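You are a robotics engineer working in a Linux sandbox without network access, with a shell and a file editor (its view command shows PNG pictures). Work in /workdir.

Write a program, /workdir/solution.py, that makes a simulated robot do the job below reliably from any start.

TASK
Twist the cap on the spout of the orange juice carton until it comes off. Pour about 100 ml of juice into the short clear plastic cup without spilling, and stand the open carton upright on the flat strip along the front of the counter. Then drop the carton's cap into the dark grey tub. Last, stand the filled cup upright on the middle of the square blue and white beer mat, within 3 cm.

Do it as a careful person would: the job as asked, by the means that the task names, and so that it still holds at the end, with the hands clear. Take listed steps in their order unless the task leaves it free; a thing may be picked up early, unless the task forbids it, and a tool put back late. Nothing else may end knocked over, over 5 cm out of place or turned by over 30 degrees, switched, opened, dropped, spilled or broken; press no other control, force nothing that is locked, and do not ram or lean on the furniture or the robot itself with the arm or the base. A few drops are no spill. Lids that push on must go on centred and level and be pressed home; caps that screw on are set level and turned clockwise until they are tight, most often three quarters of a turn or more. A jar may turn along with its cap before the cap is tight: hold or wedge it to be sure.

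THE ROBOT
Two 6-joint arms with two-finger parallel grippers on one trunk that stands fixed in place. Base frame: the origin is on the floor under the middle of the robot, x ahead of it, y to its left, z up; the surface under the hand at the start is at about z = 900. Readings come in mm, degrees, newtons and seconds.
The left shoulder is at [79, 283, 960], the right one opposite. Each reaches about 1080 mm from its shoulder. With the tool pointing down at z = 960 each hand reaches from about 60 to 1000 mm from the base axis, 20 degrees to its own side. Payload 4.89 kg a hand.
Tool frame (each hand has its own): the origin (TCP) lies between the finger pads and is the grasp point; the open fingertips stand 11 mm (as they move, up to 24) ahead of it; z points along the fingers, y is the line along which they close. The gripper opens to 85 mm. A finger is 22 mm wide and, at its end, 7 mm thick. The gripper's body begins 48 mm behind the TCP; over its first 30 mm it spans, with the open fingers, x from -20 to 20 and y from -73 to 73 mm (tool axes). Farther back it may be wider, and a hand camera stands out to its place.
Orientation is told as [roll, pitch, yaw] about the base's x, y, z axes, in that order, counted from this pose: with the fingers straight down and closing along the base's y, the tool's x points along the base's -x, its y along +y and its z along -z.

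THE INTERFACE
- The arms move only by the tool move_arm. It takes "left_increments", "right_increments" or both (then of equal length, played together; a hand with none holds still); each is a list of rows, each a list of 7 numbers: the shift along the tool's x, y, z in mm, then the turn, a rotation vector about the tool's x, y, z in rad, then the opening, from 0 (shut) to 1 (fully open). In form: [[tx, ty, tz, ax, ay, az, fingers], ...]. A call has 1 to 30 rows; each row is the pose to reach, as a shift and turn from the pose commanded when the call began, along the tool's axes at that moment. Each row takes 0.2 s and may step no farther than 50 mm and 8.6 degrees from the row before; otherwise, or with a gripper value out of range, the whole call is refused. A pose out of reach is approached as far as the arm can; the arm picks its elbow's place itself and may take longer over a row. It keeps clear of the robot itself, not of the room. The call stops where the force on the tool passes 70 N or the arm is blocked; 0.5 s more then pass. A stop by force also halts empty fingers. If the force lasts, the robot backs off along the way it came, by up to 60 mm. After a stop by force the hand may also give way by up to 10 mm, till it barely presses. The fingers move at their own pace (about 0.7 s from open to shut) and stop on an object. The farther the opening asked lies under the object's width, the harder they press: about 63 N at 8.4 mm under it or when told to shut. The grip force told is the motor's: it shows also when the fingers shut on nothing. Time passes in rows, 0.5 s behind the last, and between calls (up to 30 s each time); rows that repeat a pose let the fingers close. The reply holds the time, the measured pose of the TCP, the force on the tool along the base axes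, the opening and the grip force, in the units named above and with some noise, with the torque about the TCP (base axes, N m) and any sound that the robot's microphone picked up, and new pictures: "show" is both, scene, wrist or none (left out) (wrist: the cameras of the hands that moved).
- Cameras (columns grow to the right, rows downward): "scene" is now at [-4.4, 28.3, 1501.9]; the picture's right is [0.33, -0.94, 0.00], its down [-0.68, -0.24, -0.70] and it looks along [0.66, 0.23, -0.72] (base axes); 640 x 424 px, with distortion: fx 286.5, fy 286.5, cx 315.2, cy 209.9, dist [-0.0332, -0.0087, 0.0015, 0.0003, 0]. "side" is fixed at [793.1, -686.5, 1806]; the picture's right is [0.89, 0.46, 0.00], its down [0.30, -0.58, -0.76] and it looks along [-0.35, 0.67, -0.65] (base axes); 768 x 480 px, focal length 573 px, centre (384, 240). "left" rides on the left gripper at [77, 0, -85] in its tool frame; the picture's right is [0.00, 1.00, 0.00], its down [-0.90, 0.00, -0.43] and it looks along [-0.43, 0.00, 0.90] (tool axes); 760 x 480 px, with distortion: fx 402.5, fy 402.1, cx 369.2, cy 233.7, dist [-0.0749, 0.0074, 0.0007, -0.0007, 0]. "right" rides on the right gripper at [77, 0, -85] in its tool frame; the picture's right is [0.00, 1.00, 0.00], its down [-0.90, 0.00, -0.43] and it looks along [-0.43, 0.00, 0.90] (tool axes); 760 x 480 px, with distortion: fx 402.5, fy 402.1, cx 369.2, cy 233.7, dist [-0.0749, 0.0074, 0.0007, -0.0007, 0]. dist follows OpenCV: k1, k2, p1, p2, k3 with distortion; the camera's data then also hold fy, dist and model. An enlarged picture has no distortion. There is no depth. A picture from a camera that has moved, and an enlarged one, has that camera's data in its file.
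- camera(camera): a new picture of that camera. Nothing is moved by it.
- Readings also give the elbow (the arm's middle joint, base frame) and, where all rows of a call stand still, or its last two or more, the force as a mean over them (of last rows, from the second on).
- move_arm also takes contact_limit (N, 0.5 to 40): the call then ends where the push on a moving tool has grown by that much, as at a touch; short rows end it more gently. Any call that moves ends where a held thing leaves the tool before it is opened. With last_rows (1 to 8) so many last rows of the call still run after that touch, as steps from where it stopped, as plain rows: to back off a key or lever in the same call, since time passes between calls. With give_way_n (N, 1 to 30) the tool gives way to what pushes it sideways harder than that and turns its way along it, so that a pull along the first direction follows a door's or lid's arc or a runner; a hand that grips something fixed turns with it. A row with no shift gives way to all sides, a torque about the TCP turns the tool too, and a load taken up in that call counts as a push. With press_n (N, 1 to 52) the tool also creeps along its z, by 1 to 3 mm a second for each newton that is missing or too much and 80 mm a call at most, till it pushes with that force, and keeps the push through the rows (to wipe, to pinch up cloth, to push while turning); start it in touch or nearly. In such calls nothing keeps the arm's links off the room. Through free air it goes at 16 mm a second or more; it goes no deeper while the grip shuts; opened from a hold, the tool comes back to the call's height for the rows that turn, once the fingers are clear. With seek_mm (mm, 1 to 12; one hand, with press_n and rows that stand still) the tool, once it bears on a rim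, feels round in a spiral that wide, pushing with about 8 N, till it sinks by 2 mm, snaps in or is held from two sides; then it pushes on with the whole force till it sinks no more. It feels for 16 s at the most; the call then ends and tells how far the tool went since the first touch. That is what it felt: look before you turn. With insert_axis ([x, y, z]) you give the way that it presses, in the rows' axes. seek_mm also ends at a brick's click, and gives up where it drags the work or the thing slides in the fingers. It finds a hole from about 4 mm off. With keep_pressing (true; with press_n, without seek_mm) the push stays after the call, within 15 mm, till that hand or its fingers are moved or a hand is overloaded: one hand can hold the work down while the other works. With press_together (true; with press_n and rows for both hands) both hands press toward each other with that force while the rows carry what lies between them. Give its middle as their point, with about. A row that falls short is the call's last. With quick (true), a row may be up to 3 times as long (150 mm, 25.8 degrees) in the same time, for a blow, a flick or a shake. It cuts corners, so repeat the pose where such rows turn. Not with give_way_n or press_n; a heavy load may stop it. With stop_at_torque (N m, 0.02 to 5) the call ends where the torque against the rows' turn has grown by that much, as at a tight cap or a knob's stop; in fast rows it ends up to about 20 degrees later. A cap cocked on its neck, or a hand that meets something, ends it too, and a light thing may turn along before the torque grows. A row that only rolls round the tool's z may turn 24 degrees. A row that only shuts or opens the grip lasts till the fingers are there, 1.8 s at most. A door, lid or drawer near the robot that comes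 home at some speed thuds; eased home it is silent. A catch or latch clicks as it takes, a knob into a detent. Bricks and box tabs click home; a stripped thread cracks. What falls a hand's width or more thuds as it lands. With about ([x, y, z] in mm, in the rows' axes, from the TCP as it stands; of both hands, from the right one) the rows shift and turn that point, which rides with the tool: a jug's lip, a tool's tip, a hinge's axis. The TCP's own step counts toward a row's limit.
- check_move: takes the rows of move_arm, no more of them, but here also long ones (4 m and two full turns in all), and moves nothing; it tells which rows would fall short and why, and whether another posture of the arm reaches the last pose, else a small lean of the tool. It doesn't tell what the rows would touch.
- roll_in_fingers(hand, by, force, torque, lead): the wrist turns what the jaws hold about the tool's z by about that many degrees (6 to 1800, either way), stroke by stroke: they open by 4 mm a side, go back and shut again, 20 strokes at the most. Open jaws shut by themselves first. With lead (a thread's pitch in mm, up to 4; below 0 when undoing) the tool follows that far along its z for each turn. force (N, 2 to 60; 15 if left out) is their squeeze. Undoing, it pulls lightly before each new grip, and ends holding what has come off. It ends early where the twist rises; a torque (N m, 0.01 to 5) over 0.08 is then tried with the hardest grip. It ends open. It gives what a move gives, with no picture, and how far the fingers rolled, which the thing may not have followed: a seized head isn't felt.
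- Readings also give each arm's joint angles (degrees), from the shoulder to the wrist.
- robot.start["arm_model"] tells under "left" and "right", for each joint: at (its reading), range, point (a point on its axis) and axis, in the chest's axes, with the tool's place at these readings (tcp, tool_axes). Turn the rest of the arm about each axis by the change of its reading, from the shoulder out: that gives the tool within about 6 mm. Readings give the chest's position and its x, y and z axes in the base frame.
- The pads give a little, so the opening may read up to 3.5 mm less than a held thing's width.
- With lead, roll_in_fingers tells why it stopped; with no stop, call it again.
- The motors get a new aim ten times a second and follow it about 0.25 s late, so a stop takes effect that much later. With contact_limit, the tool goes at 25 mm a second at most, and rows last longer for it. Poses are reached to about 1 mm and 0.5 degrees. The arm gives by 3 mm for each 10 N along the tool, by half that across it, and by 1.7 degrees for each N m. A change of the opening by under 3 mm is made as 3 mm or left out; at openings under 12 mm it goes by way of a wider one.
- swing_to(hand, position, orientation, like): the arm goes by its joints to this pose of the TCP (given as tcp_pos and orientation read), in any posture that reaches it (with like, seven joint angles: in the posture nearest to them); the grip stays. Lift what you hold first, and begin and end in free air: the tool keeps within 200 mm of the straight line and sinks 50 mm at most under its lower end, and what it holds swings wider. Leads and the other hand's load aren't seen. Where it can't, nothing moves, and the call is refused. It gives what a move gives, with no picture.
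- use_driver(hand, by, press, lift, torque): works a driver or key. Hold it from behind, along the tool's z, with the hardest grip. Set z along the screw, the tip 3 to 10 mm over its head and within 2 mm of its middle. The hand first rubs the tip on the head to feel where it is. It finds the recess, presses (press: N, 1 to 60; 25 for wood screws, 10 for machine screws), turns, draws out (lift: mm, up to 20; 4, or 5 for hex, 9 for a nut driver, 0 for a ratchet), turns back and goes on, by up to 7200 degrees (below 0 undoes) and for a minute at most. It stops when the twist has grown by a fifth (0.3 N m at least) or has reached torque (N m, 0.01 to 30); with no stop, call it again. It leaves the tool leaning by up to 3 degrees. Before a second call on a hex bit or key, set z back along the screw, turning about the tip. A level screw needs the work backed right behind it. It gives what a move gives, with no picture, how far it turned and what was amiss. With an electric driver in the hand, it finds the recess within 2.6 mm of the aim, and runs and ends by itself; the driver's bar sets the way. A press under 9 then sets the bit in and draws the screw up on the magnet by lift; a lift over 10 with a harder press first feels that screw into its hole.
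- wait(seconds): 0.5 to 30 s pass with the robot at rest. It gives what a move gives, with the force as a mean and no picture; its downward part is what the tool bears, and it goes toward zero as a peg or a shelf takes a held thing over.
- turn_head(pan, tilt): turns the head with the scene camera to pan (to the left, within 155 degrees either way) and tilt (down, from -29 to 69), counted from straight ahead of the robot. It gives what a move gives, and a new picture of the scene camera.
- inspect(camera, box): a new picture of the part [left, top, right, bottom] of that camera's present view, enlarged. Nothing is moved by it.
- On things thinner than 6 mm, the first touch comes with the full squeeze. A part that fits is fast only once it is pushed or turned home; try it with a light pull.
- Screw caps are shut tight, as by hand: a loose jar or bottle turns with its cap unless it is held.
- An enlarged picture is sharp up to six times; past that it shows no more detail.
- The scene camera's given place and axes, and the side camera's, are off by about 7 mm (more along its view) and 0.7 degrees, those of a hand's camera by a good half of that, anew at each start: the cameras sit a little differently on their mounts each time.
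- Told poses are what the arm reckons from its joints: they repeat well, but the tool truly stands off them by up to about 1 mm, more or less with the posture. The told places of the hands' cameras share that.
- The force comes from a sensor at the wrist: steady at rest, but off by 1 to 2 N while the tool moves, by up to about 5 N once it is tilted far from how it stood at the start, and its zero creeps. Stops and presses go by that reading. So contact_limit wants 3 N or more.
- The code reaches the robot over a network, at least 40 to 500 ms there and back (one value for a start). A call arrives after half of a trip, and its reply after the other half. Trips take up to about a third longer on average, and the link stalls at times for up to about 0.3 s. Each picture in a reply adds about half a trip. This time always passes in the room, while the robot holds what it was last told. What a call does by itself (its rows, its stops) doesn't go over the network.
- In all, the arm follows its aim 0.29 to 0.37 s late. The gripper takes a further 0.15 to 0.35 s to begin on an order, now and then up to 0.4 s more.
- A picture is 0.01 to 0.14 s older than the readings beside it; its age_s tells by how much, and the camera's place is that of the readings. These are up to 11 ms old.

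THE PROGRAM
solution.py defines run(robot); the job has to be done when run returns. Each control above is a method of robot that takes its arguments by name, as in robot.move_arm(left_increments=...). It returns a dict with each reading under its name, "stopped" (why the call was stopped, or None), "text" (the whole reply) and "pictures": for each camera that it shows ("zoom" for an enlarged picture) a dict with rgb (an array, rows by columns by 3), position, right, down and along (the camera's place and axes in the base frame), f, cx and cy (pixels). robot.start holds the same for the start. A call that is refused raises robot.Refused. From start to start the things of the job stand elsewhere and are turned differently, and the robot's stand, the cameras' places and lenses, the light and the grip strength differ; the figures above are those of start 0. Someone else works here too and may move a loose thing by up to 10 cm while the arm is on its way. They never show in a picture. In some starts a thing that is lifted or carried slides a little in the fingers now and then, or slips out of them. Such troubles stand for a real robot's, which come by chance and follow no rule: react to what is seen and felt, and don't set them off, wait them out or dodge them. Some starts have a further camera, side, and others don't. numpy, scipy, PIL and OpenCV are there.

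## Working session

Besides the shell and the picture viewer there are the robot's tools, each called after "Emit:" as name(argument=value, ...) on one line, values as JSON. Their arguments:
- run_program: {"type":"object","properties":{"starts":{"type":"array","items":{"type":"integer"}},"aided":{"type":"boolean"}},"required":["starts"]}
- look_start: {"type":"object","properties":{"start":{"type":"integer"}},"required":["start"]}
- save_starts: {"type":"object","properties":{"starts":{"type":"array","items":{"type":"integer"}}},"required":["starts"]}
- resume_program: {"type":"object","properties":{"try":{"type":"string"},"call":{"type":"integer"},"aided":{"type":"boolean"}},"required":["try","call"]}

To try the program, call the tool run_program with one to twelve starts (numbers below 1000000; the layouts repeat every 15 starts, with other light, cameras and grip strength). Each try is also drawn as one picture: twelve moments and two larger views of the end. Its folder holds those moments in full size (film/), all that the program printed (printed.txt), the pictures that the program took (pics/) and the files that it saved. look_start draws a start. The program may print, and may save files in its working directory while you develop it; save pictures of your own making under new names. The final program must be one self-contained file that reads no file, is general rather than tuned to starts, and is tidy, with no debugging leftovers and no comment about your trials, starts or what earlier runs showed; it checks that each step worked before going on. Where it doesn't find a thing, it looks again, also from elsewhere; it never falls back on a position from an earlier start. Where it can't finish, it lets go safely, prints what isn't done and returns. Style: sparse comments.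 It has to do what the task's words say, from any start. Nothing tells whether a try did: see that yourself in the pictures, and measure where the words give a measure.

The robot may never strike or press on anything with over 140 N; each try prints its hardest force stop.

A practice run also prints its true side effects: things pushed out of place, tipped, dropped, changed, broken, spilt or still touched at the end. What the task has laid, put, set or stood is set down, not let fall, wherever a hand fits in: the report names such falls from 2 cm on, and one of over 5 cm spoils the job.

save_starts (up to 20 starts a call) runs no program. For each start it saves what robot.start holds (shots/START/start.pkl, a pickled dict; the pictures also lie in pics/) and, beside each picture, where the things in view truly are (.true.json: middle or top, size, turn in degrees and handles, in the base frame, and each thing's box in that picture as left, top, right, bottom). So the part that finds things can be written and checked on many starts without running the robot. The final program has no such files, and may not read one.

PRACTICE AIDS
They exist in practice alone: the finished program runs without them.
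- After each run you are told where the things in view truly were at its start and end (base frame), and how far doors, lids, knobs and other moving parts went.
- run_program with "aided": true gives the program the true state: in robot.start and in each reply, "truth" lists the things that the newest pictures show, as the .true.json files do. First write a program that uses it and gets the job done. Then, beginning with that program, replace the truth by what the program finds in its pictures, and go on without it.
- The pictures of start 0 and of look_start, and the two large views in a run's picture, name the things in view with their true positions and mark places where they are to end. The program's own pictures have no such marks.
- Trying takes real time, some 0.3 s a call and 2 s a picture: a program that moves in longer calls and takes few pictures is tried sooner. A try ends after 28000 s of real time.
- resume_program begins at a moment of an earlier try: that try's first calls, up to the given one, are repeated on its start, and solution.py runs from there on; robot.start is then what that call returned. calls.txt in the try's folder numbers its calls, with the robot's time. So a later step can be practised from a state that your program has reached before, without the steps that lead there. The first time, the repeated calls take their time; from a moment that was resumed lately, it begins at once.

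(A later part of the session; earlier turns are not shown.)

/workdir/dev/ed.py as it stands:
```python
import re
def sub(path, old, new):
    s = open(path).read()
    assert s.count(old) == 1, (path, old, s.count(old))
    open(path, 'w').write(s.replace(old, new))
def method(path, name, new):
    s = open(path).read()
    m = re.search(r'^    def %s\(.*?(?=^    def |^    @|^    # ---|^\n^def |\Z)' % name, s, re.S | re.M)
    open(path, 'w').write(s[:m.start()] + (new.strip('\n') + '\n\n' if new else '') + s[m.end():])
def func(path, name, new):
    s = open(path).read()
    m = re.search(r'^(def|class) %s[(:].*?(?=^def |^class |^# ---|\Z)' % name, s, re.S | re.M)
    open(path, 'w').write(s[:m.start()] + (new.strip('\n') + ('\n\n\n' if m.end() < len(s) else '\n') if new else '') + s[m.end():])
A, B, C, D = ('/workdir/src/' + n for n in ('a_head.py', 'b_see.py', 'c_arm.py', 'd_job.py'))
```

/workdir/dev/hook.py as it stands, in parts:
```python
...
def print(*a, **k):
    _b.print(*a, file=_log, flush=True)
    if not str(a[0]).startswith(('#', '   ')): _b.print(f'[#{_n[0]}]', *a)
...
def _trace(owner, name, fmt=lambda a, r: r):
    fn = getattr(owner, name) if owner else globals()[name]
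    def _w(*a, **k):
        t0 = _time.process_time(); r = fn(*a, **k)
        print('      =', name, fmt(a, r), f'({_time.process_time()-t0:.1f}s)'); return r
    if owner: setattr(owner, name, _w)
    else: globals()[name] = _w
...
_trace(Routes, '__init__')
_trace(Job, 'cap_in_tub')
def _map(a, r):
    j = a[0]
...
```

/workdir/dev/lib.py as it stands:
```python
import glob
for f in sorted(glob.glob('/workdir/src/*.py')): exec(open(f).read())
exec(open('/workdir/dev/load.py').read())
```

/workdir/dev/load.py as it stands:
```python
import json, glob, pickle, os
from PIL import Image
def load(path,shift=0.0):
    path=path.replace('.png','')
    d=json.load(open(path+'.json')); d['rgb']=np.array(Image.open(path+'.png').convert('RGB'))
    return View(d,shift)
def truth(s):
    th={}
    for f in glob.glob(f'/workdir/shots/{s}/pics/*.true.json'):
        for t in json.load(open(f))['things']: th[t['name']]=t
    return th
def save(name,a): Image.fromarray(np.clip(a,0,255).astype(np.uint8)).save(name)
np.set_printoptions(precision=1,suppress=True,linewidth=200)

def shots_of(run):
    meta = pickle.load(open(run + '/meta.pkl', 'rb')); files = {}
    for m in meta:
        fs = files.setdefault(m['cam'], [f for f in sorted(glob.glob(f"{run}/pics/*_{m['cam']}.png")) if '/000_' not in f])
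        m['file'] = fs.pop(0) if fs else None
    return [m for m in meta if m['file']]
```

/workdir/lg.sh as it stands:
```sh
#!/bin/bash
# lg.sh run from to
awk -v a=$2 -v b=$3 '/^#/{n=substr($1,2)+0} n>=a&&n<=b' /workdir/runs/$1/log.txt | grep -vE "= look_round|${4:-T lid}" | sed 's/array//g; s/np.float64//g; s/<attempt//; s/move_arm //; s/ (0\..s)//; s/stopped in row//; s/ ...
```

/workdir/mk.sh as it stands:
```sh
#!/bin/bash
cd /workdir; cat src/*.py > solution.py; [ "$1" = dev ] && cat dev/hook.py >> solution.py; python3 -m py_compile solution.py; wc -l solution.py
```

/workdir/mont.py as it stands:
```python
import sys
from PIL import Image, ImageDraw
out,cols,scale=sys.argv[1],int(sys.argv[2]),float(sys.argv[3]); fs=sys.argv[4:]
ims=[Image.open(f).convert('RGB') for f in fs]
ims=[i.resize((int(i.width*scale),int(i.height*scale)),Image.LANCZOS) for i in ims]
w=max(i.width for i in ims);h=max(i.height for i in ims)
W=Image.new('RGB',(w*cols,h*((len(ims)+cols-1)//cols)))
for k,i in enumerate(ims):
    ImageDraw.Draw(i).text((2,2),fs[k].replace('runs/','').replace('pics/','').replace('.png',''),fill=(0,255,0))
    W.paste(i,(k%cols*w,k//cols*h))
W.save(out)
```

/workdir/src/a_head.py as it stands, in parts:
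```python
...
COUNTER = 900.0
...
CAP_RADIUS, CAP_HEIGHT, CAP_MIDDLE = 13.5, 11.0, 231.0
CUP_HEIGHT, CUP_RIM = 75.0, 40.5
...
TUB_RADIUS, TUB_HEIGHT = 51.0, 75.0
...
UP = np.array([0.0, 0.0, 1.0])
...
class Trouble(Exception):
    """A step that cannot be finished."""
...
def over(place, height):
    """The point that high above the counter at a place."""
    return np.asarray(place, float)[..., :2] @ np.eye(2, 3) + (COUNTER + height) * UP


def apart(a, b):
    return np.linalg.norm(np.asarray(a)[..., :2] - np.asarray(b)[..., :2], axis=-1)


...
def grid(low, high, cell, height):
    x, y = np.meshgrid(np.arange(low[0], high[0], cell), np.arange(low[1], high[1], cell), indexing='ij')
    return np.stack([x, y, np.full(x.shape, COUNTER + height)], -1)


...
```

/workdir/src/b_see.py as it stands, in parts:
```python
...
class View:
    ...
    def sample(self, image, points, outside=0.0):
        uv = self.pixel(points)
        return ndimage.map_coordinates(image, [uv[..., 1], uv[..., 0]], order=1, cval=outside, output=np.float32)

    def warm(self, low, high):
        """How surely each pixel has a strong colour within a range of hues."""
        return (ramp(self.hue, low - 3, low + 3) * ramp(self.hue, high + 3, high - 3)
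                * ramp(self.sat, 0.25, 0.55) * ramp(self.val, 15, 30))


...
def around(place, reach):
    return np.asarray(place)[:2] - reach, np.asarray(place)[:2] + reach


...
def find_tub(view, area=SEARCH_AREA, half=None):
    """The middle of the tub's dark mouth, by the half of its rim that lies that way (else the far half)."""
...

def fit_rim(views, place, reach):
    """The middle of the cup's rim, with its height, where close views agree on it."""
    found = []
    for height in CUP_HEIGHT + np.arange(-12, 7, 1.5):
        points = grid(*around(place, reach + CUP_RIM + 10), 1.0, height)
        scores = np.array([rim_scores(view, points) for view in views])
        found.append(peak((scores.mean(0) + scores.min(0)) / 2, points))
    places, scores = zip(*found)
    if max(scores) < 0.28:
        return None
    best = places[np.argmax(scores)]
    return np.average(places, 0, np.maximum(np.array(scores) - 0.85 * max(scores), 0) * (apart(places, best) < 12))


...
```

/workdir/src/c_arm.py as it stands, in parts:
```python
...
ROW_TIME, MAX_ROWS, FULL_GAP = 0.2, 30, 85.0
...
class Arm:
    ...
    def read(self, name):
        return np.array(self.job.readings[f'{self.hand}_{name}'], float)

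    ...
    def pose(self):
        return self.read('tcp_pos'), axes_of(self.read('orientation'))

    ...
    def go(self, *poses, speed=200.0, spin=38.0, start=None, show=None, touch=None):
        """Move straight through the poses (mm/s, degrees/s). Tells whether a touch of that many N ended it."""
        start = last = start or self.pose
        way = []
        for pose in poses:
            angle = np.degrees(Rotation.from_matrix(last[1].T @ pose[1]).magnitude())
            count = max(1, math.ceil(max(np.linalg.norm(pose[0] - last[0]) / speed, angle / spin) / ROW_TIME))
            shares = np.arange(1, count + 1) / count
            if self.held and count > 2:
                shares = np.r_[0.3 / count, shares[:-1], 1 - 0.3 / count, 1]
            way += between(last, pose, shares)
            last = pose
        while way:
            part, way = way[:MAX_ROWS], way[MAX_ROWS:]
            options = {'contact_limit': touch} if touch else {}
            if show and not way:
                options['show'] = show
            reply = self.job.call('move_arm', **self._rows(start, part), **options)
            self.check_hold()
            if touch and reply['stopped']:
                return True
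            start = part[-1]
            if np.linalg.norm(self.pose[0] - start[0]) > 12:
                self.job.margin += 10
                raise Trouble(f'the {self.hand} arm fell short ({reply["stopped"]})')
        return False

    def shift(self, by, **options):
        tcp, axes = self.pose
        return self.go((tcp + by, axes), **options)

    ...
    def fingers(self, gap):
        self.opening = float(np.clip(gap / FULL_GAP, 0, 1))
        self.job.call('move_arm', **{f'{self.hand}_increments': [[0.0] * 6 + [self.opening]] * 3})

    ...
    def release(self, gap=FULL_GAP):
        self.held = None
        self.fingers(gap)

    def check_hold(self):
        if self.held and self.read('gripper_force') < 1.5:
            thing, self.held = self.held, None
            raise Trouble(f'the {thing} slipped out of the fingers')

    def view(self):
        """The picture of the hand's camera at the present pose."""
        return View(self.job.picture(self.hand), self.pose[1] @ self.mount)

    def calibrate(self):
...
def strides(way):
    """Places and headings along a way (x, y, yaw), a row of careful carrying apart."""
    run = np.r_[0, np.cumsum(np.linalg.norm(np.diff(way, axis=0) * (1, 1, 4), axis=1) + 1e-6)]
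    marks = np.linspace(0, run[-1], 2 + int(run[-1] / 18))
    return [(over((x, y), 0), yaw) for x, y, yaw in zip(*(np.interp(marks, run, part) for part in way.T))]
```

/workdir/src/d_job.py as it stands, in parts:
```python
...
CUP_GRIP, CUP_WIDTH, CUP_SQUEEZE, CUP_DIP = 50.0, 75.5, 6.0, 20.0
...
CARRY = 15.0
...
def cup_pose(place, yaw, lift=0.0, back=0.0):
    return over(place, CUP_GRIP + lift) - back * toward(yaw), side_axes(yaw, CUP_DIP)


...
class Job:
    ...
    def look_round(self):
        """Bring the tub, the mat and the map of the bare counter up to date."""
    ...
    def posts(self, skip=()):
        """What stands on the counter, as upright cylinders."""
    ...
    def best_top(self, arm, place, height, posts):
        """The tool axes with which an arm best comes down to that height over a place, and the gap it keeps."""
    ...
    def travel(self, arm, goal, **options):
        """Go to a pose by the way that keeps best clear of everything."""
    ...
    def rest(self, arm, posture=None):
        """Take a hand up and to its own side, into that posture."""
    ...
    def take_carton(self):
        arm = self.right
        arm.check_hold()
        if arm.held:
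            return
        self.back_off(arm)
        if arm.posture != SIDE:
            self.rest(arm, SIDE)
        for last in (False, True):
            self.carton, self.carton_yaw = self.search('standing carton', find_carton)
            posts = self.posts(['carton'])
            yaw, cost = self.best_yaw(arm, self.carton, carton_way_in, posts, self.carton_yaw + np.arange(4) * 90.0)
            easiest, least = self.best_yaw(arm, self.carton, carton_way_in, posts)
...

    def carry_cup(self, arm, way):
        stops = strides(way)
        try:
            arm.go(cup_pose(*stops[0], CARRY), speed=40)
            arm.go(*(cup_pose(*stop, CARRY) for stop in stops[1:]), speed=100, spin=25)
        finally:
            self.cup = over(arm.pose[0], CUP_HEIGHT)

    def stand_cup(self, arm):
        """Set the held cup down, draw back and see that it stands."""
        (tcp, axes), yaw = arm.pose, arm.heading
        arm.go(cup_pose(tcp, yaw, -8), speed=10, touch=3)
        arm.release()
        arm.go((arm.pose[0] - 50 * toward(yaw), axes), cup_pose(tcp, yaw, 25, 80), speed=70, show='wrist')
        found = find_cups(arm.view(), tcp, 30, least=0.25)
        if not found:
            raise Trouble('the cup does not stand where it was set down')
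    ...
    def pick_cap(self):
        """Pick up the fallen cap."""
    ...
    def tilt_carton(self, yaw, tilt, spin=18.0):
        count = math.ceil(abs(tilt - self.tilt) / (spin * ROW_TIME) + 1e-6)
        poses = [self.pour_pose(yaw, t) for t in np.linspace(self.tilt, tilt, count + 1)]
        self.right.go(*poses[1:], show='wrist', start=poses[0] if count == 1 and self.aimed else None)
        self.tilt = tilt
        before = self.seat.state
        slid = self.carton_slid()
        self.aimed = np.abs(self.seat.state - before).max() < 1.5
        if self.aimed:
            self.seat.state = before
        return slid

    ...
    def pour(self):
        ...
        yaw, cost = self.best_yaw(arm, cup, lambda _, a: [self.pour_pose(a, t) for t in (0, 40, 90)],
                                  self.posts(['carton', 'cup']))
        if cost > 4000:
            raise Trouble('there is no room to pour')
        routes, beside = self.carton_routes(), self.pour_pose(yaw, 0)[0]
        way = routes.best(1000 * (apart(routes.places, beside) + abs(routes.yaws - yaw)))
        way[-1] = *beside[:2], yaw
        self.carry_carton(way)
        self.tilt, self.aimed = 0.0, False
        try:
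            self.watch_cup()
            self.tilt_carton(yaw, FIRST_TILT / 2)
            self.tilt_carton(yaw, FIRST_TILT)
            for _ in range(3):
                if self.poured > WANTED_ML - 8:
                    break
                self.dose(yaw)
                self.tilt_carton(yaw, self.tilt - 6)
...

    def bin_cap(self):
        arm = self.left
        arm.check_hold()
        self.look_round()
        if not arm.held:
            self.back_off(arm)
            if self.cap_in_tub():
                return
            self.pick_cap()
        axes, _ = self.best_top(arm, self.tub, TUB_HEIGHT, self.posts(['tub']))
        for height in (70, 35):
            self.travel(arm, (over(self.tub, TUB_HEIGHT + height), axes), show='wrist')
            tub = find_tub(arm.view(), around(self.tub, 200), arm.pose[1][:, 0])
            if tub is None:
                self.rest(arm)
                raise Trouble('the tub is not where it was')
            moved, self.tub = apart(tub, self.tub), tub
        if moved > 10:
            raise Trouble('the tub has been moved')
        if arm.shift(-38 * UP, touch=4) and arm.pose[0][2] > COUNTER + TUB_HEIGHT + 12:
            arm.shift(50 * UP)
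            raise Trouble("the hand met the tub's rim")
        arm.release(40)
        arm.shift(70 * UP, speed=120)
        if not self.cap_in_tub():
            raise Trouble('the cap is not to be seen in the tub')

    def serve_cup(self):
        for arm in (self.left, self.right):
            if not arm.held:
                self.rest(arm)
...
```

```bash
cd /workdir; cat > pic.py <<'EOF'
import sys, subprocess
exec(open('/workdir/dev/lib.py').read())
files = []
for arg in sys.argv[3:]:
    run, ns = arg.split(':')
    ns = [int(n) for n in ns.split(',')]
    files += [m['file'] for m in shots_of('runs/' + run) if m['n'] in ns]
subprocess.run(['python3', 'mont.py', '/tmp/m.png', sys.argv[1], sys.argv[2], *files])
EOF
./lg.sh 022_start15 127 135 | cut -c1-170; ./lg.sh 022_start17 51 62 | cut -c1-170; grep -B1 -A3 "carry_carton.*STOP" runs/022_start{13,11,20}/log.txt | cut -c15-190 | head -40; python3 pic.py 3 0.55 022_start15:129,130,134
```

```text
#127 263.5 travel<rest<put_carton_back r [589.0, -461.0, 1250.6] F[-1.6, 1.2, -0.1] g85.1/0.1
#128 263.5 camera scene<look_round<bin_cap
      = find_tub [304. 468. 975.]
      = find_mat [ 310. -134.  902.] (1.0s)
#129 269.3 travel<bin_cap l [303.8, 467.8, 1045.1] F[-0.1, -0.9, 0.8] g27.2/41.4
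      = find_tub [302. 468. 975.]
#130 270.7 travel<bin_cap l [301.5, 468.0, 1009.7] F[-0.2, -0.8, 0.3] g27.2/41.7
      = find_tub [302. 468. 975.]
#131 273.1 bin_cap l [302.0, 468.4, 971.2] F[-0.6, 0.0, 0.2] g27.2/41.6
#132 275.1 fingers<release<bin_cap l [302.0, 468.4, 971.3] F[-0.63, 0.09, 0.5] g40.1/0.1
#133 276.5 bin_cap l [301.5, 468.0, 1040.9] F[-0.7, -0.1, 0.1] g40.1/0.1
#134 278.8 travel<cap_in_tub<bin_cap l [375.6, 483.5, 1023.2] F[-0.7, -0.5, 0.4] g40.1/0.0
      = find_tub None
Trying to drop the cap into the tub: the tub is not where it was.
#135 278.8 camera scene<look_round<bin_cap
      = find_tub [304. 468. 975.]
      = find_mat [ 310. -134.  902.] (1.0s)
#51 142.5 camera view<carton_slid<pour
      = update (([-0.2, -0.2, -0.3]), True)
#52 142.5 inspect zoom<cup_guesses<pour
      = find_cups [(([ 787.4, -144.4,  975. ]), 0.7), (([ 762.4, -223.4,  975. ]), 0.42), (([798.4, -22.4, 975. ]), 0.39)]
      = update (([-0.2, -0.2, -0.3]), True)
      = __init__ None
      = best [[400, 21, 62], [460, -80, 50], [560, -159, 38], [646, -200, 31], [740, -279, 22], [840, -260, 22]]
#53 145.6 carry_carton<pour r [399.2, 20.4, 1039.8] F[6.0, -2.6, -7.1] g65.5/48.8
      T juice carton [400.0, 23.0, 1032.0] 152.0 0
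      = update (([-0.3, -0.1, -0.4]), True)
#54 149.9 carry_carton<pour r [422.6, -39.3, 1041.5] F[9.1, -3.8, 3.1] g67.2/0.7 STOP  6 (right hand): touch
      T juice carton [429.0, -31.0, 1017.0] 147.0 1
Trying to pour the juice: the carton slipped out of the fingers.
#55 151.9 fingers<release<back_off r [421.7, -39.9, 1041.3] F[7.73, -3.59, 1.29] g85.1/0.1
      T juice carton [430.0, -32.0, 1016.0] 146.0 0
#56 154.0 back_off<take_carton<pour r [377.5, -105.9, 1051.0] F[7.1, -2.9, 0.5] g85.1/0.0
#57 154.0 camera scene<search<take_carton
      = find_carton (([ 424.8,  -31.8, 1122.5]), (56.25))
#58 158.8 travel<rest<turn_carton r [591.6, -460.4, 1247.8] F[3.7, -3.4, 2.0] g85.1/0.0
#59 163.1 swing_to swing<rest<turn_carton r [480.1, -450.1, 1270.6] F[0.9, -0.5, 0.2] g85.1/0.1
#60 166.5 travel<turn_carton<take_carton r [423.6, -31.2, 1191.7] F[0.4, -0.3, 0.6] g85.1/0.0
      = find_carton (([ 428.8,  -33.8, 1122.5]), (56.625))
#61 168.2 turn_carton<take_carton<pour r [429.3, -33.9, 1149.3] F[1.1, -0.3, 1.1] g85.1/0.0
#62 170.9 turn_carton<take_carton<pour r [428.8, -33.9, 1104.8] F[0.2, -0.3, 1.4] g85.1/0.0
13/log.txt-      = update (array([ 0.3, -0.3,  0. ]), True) (0.1s)
13/log.txt:#18 53.2 move_arm carry_carton<bench_carton<ready_carton r [404.7, -113.5, 1039.8] F[1.1, 2.9, -4.9] g66.5/47.9 STOP stopped in row 7 (right hand): the force on the 
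13/log.txt-      T juice carton [405.0, -112.0, 1029.0] 105.0 1
13/log.txt-      T lid [404.0, -112.0, 1144.0] 105.0 1
13/log.txt-      = update (array([-2.2, -0.7,  1.4]), True) (0.1s)

13/log.txt-      = update (array([-0.8, -0.1, -0.3]), True) (0.1s)
13/log.txt:#130 234.3 move_arm carry_carton<put_carton_back<attempt r [504.5, -110.9, 1041.5] F[0.5, 2.0, -3.5] g66.5/51.9 STOP stopped in row 2 (right hand): the force on the 
13/log.txt-      T juice carton [504.0, -109.0, 1027.0] 128.0 2
13/log.txt-      = update (array([-5.8, -1.1,  1. ]), True) (0.1s)
13/log.txt-#131 235.5 move_arm carry_carton<put_carton_back<attempt r [504.7, -110.9, 1045.3] F[1.1, 2.5, -2.9] g66.5/52.1

11/log.txt-      = update (array([ 0. ,  0.2, -0.1]), True) (0.1s)
11/log.txt:#15 40.3 move_arm carry_carton<bench_carton<ready_carton r [422.1, 205.7, 1040.6] F[-2.2, -0.6, -7.2] g66.1/55.1 STOP stopped in row 3 (right hand): the force on the
11/log.txt-      T juice carton [422.0, 206.0, 1031.0] 120.0 1
11/log.txt-      T lid [421.0, 205.0, 1145.0] 120.0 1
11/log.txt-      = update (array([-2.5, -0.2,  0.8]), True) (0.1s)

11/log.txt-      = update (array([-1.2,  1.3, -0.5]), True) (0.1s)
11/log.txt:#121 260.4 move_arm carry_carton<put_carton_back<attempt r [360.6, -524.4, 1041.5] F[1.9, 0.0, -9.2] g66.1/55.3 STOP stopped in row 4 (right hand): the force on the 
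11/log.txt-      T juice carton [361.0, -525.0, 1029.0] 21.0 2
11/log.txt-      = update (array([-5.2,  0.7,  1.1]), True) (0.1s)
11/log.txt-#122 266.2 move_arm carry_carton<put_carton_back<attempt r [360.0, -582.4, 1045.0] F[1.8, 0.5, -8.5] g66.1/55.7
```

View /tmp/m.png

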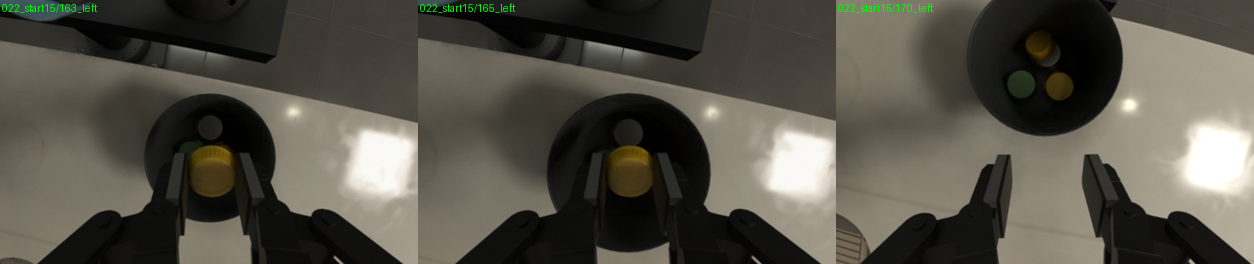

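```bash
cd /workdir; for f in runs/02[12]*/log.txt; do echo $f $(grep "stand_cup.*STOP" $f | awk '{print $8}') lid $(grep -A3 "park_cap<unscrew" $f | grep "T lid" | tail -1 | awk '{print $5,$7}') cuptilt $(grep "T plastic" $f | awk '{print $8}' | sort -n | tail -1); done; cat > /tmp/s.py <<'EOF'
exec(open('/workdir/dev/lib.py').read())
for run in sorted(glob.glob('runs/02[12]*')):
    ms = [m for m in shots_of(run) if 'cap_in_tub' in m['names']]
    if not ms: continue
    v = load(ms[0]['file'], ms[0]['shift'])
    lab, n = ndimage.label(ndimage.binary_opening(v.warm(30, 62) > 0.5, np.ones((9, 9))))
    print(run, [(int((lab == i).sum()), int(np.median(v.hue[lab == i])), round(float(np.median(v.sat[lab == i])), 2)) for i in range(1, n + 1) if 300 < (lab == i).sum() < 9000])
EOF
python3 /tmp/s.py
```

```text
runs/021_start10/log.txt 952.6] lid 1085.0] 2 cuptilt 1
runs/021_start11/log.txt 953.2] lid 934.0] 1 cuptilt 0
runs/021_start12/log.txt 951.8] 950.8] lid 928.0] 0 cuptilt 2
runs/021_start13/log.txt 952.3] 952.4] lid 931.0] 0 cuptilt 1
runs/021_start14/log.txt 952.4] 952.6] lid 928.0] 0 cuptilt 1
runs/021_start3/log.txt 950.6] 949.3] lid 932.0] 1 cuptilt 1
runs/021_start7/log.txt 953.1] 952.9] lid 928.0] 0 cuptilt 1
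runs/021_start8/log.txt 944.7] 954.5] lid 927.0] 0 cuptilt 1
runs/021_start9/log.txt 953.4] 955.2] lid 929.0] 0 cuptilt 1
runs/022_start10/log.txt 952.2] 954.9] lid 929.0] 1 cuptilt 0
runs/022_start11/log.txt 948.4] 954.9] lid 928.0] 0 cuptilt 2
runs/022_start13/log.txt 952.2] 952.8] lid 929.0] 0 cuptilt 1
runs/022_start14/log.txt 950.8] 953.8] lid 931.0] 1 cuptilt 1
runs/022_start15/log.txt 953.0] lid 928.0] 1 cuptilt 1
runs/022_start16/log.txt 953.9] 952.8] lid 928.0] 0 cuptilt 1
runs/022_start17/log.txt 953.2] 957.3] lid 927.0] 1 cuptilt 2
runs/022_start19/log.txt 953.2] 951.2] lid 928.0] 0 cuptilt 1
runs/022_start20/log.txt 951.4] 950.3] lid 928.0] 0 cuptilt 1
runs/022_start21/log.txt 950.5] 952.7] lid 928.0] 1 cuptilt 1
runs/021_start11 [(3480, 44, 0.84), (314, 30, 0.78)]
runs/021_start12 [(3912, 44, 0.84)]
runs/021_start13 [(3010, 45, 0.87)]
runs/021_start14 [(3642, 44, 0.85)]
runs/021_start3 [(3596, 44, 0.84)]
runs/021_start7 [(3578, 45, 0.82)]
runs/021_start8 [(3422, 45, 0.85), (2525, 35, 0.92)]
runs/021_start9 [(2120, 46, 0.86), (1134, 43, 0.82), (2257, 35, 0.89)]
runs/022_start10 [(3495, 44, 0.86)]
runs/022_start11 [(2573, 44, 0.84)]
runs/022_start13 [(3272, 44, 0.86)]
runs/022_start14 [(2005, 45, 0.77)]
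runs/022_start15 [(1942, 45, 0.91), (2062, 45, 0.73)]
runs/022_start16 [(3965, 45, 0.78)]
runs/022_start17 [(2333, 46, 0.87)]
runs/022_start19 [(3738, 44, 0.86)]
runs/022_start20 [(764, 40, 0.69), (1889, 44, 0.71)]
runs/022_start21 [(1438, 33, 0.81)]
```

```bash
cd /workdir; cat > /tmp/s.py <<'EOF'
exec(open('/workdir/dev/lib.py').read())
for run in ['022_start21','022_start20','021_start9','022_start14','022_start17','021_start8']:
    print([m for m in shots_of('runs/'+run) if 'cap_in_tub' in m['names']][0]['file'])
EOF
python3 mont.py /tmp/m.png 3 0.55 $(python3 /tmp/s.py)
```

```text
(no output)
```

View /tmp/m.png

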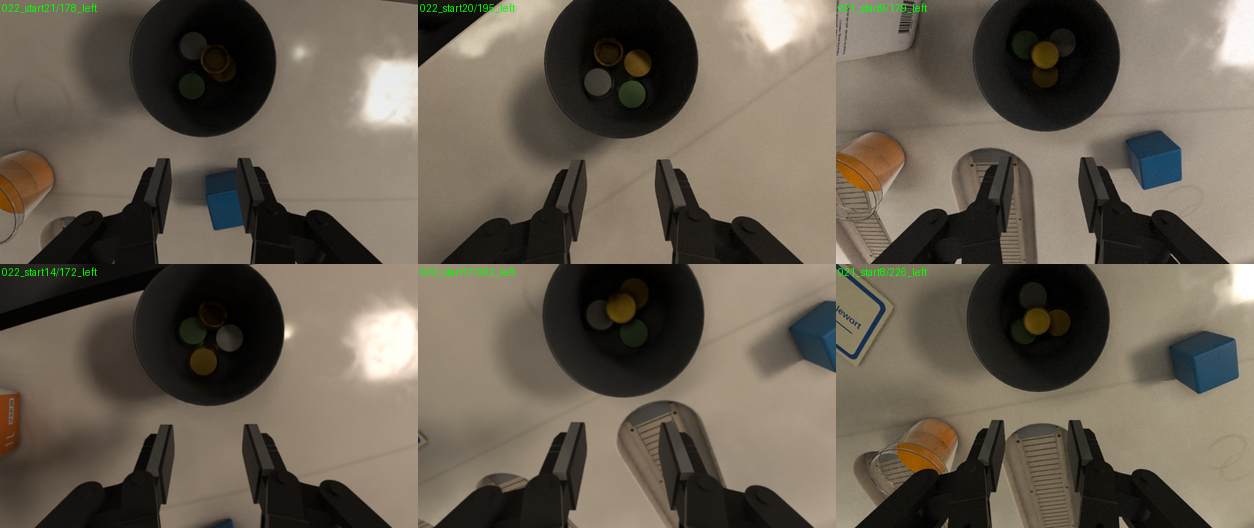

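```bash
cd /workdir; cat > /tmp/e.py <<'EOF'
exec(open('dev/ed.py').read())
method(C, 'check_hold', '''
    def check_hold(self):
        """Close a slack grip again, as the thing may still be between the fingers."""
        if self.held and self.read('gripper_force') < 1.5:
            self.fingers(self.opening * FULL_GAP)
            if self.read('gripper_force') < 1.5:
                thing, self.held = self.held, None
                raise Trouble(f'the {thing} slipped out of the fingers')
''')
method(D, 'cap_in_tub', '''
    def hover_over_tub(self, axes, height):
        """Bring the cap that high over the tub's rim; tells how far the tub is from where it was."""
        arm, was = self.left, self.tub
        self.travel(arm, (over(was, TUB_HEIGHT + height), axes), show='wrist')
        tub = find_tub(arm.view(), around(was, 200), axes[:, 0])
        if tub is None:
            self.rest(arm)
            raise Trouble('the tub is not where it was')
        self.tub = tub
        return apart(tub, was)
''')
method(D, 'bin_cap', '''
    def bin_cap(self):
        def yellow_in_tub():
            self.travel(arm, lookout, show='wrist')
            view = arm.view()
            return view.sample(view.rgb[..., 0] - view.rgb[..., 2], floor) / view.white

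        arm = self.left
        arm.check_hold()
        self.look_round()
        if not arm.held:
            self.pick_cap()
        axes, _ = self.best_top(arm, self.tub, TUB_HEIGHT, self.posts(['tub']))
        self.hover_over_tub(axes, 70)
        lookout = self.tub - axes @ [45, 0, 75], axes
        floor = grid(*around(self.tub, 40), 1.0, CAP_HEIGHT)
        floor = floor[apart(floor, self.tub) < 40]
        before = yellow_in_tub()
        if self.hover_over_tub(axes, 35) > 10:
            raise Trouble('the tub has been moved')
        if arm.shift(-38 * UP, touch=4) and arm.pose[0][2] > COUNTER + TUB_HEIGHT + 12:
            arm.shift(50 * UP)
            raise Trouble("the hand met the tub's rim")
        arm.release(40)
        arm.shift(70 * UP, speed=120)
        change = (abs(yellow_in_tub() - before) > 0.06).sum()
        print('   change', change)
        if change < 40:
            raise Trouble('the cap is not to be seen in the tub')
''')
sub('dev/hook.py', "_trace(Job, 'cap_in_tub')\n", "")
sub(D, '''        count = math.ceil(abs(tilt - self.tilt)''', '''        if not self.aimed:
            self.tilt = math.degrees(math.acos(min(self.right.pose[1][2, 0], 1.0)))
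        count = math.ceil(abs(tilt - self.tilt)''')
sub(D, '''        self.tilt, self.aimed = 0.0, False
        try:''', '''        self.aimed = False
        try:''')
sub(D, '''            if arm.held:
                self.tilt_carton(yaw, 0.0)''', '''            self.aimed = False
            if arm.held:
                self.tilt_carton(yaw, 0.0)''')
sub(B, '''def fit_rim(views, place, reach):
    """The middle of the cup's rim, with its height, where close views agree on it."""
    found = []
    for height in CUP_HEIGHT + np.arange(-12, 7, 1.5):''', '''def fit_rim(views, place, reach, lowest=-12.0, highest=7.0):
    """The middle of the cup's rim, where close views agree on it; the cup's foot is between those heights."""
    found = []
    for height in CUP_HEIGHT + np.arange(lowest, highest, 1.5):''')
method(D, 'carry_cup', '''
    def carry_cup(self, arm, way):
        """Carry the cup low over the counter, making up for any slide in the fingers."""
        stops = strides(way)
        for first in range(0, len(stops) - 1, 6):
            lift = arm.pose[0][2] - COUNTER - CUP_GRIP
            rim = fit_rim([arm.view()], arm.pose[0], 15, lift - 24, lift + 7)
            sag = 12.0 if rim is None else max(COUNTER + CUP_HEIGHT + lift - rim[2], 0.0)
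            poses = [cup_pose(*stop, CARRY + sag) for stop in stops[first:first + 7]]
            try:
                if CARRY + sag > lift + 4:
                    arm.go(poses[0], speed=40)
                arm.go(*poses[1:], speed=100, spin=25, show='wrist')
            finally:
                self.cup = over(arm.pose[0], CUP_HEIGHT)
''')
EOF
python3 /tmp/e.py; ./mk.sh dev
```

```text
1629 solution.py
```

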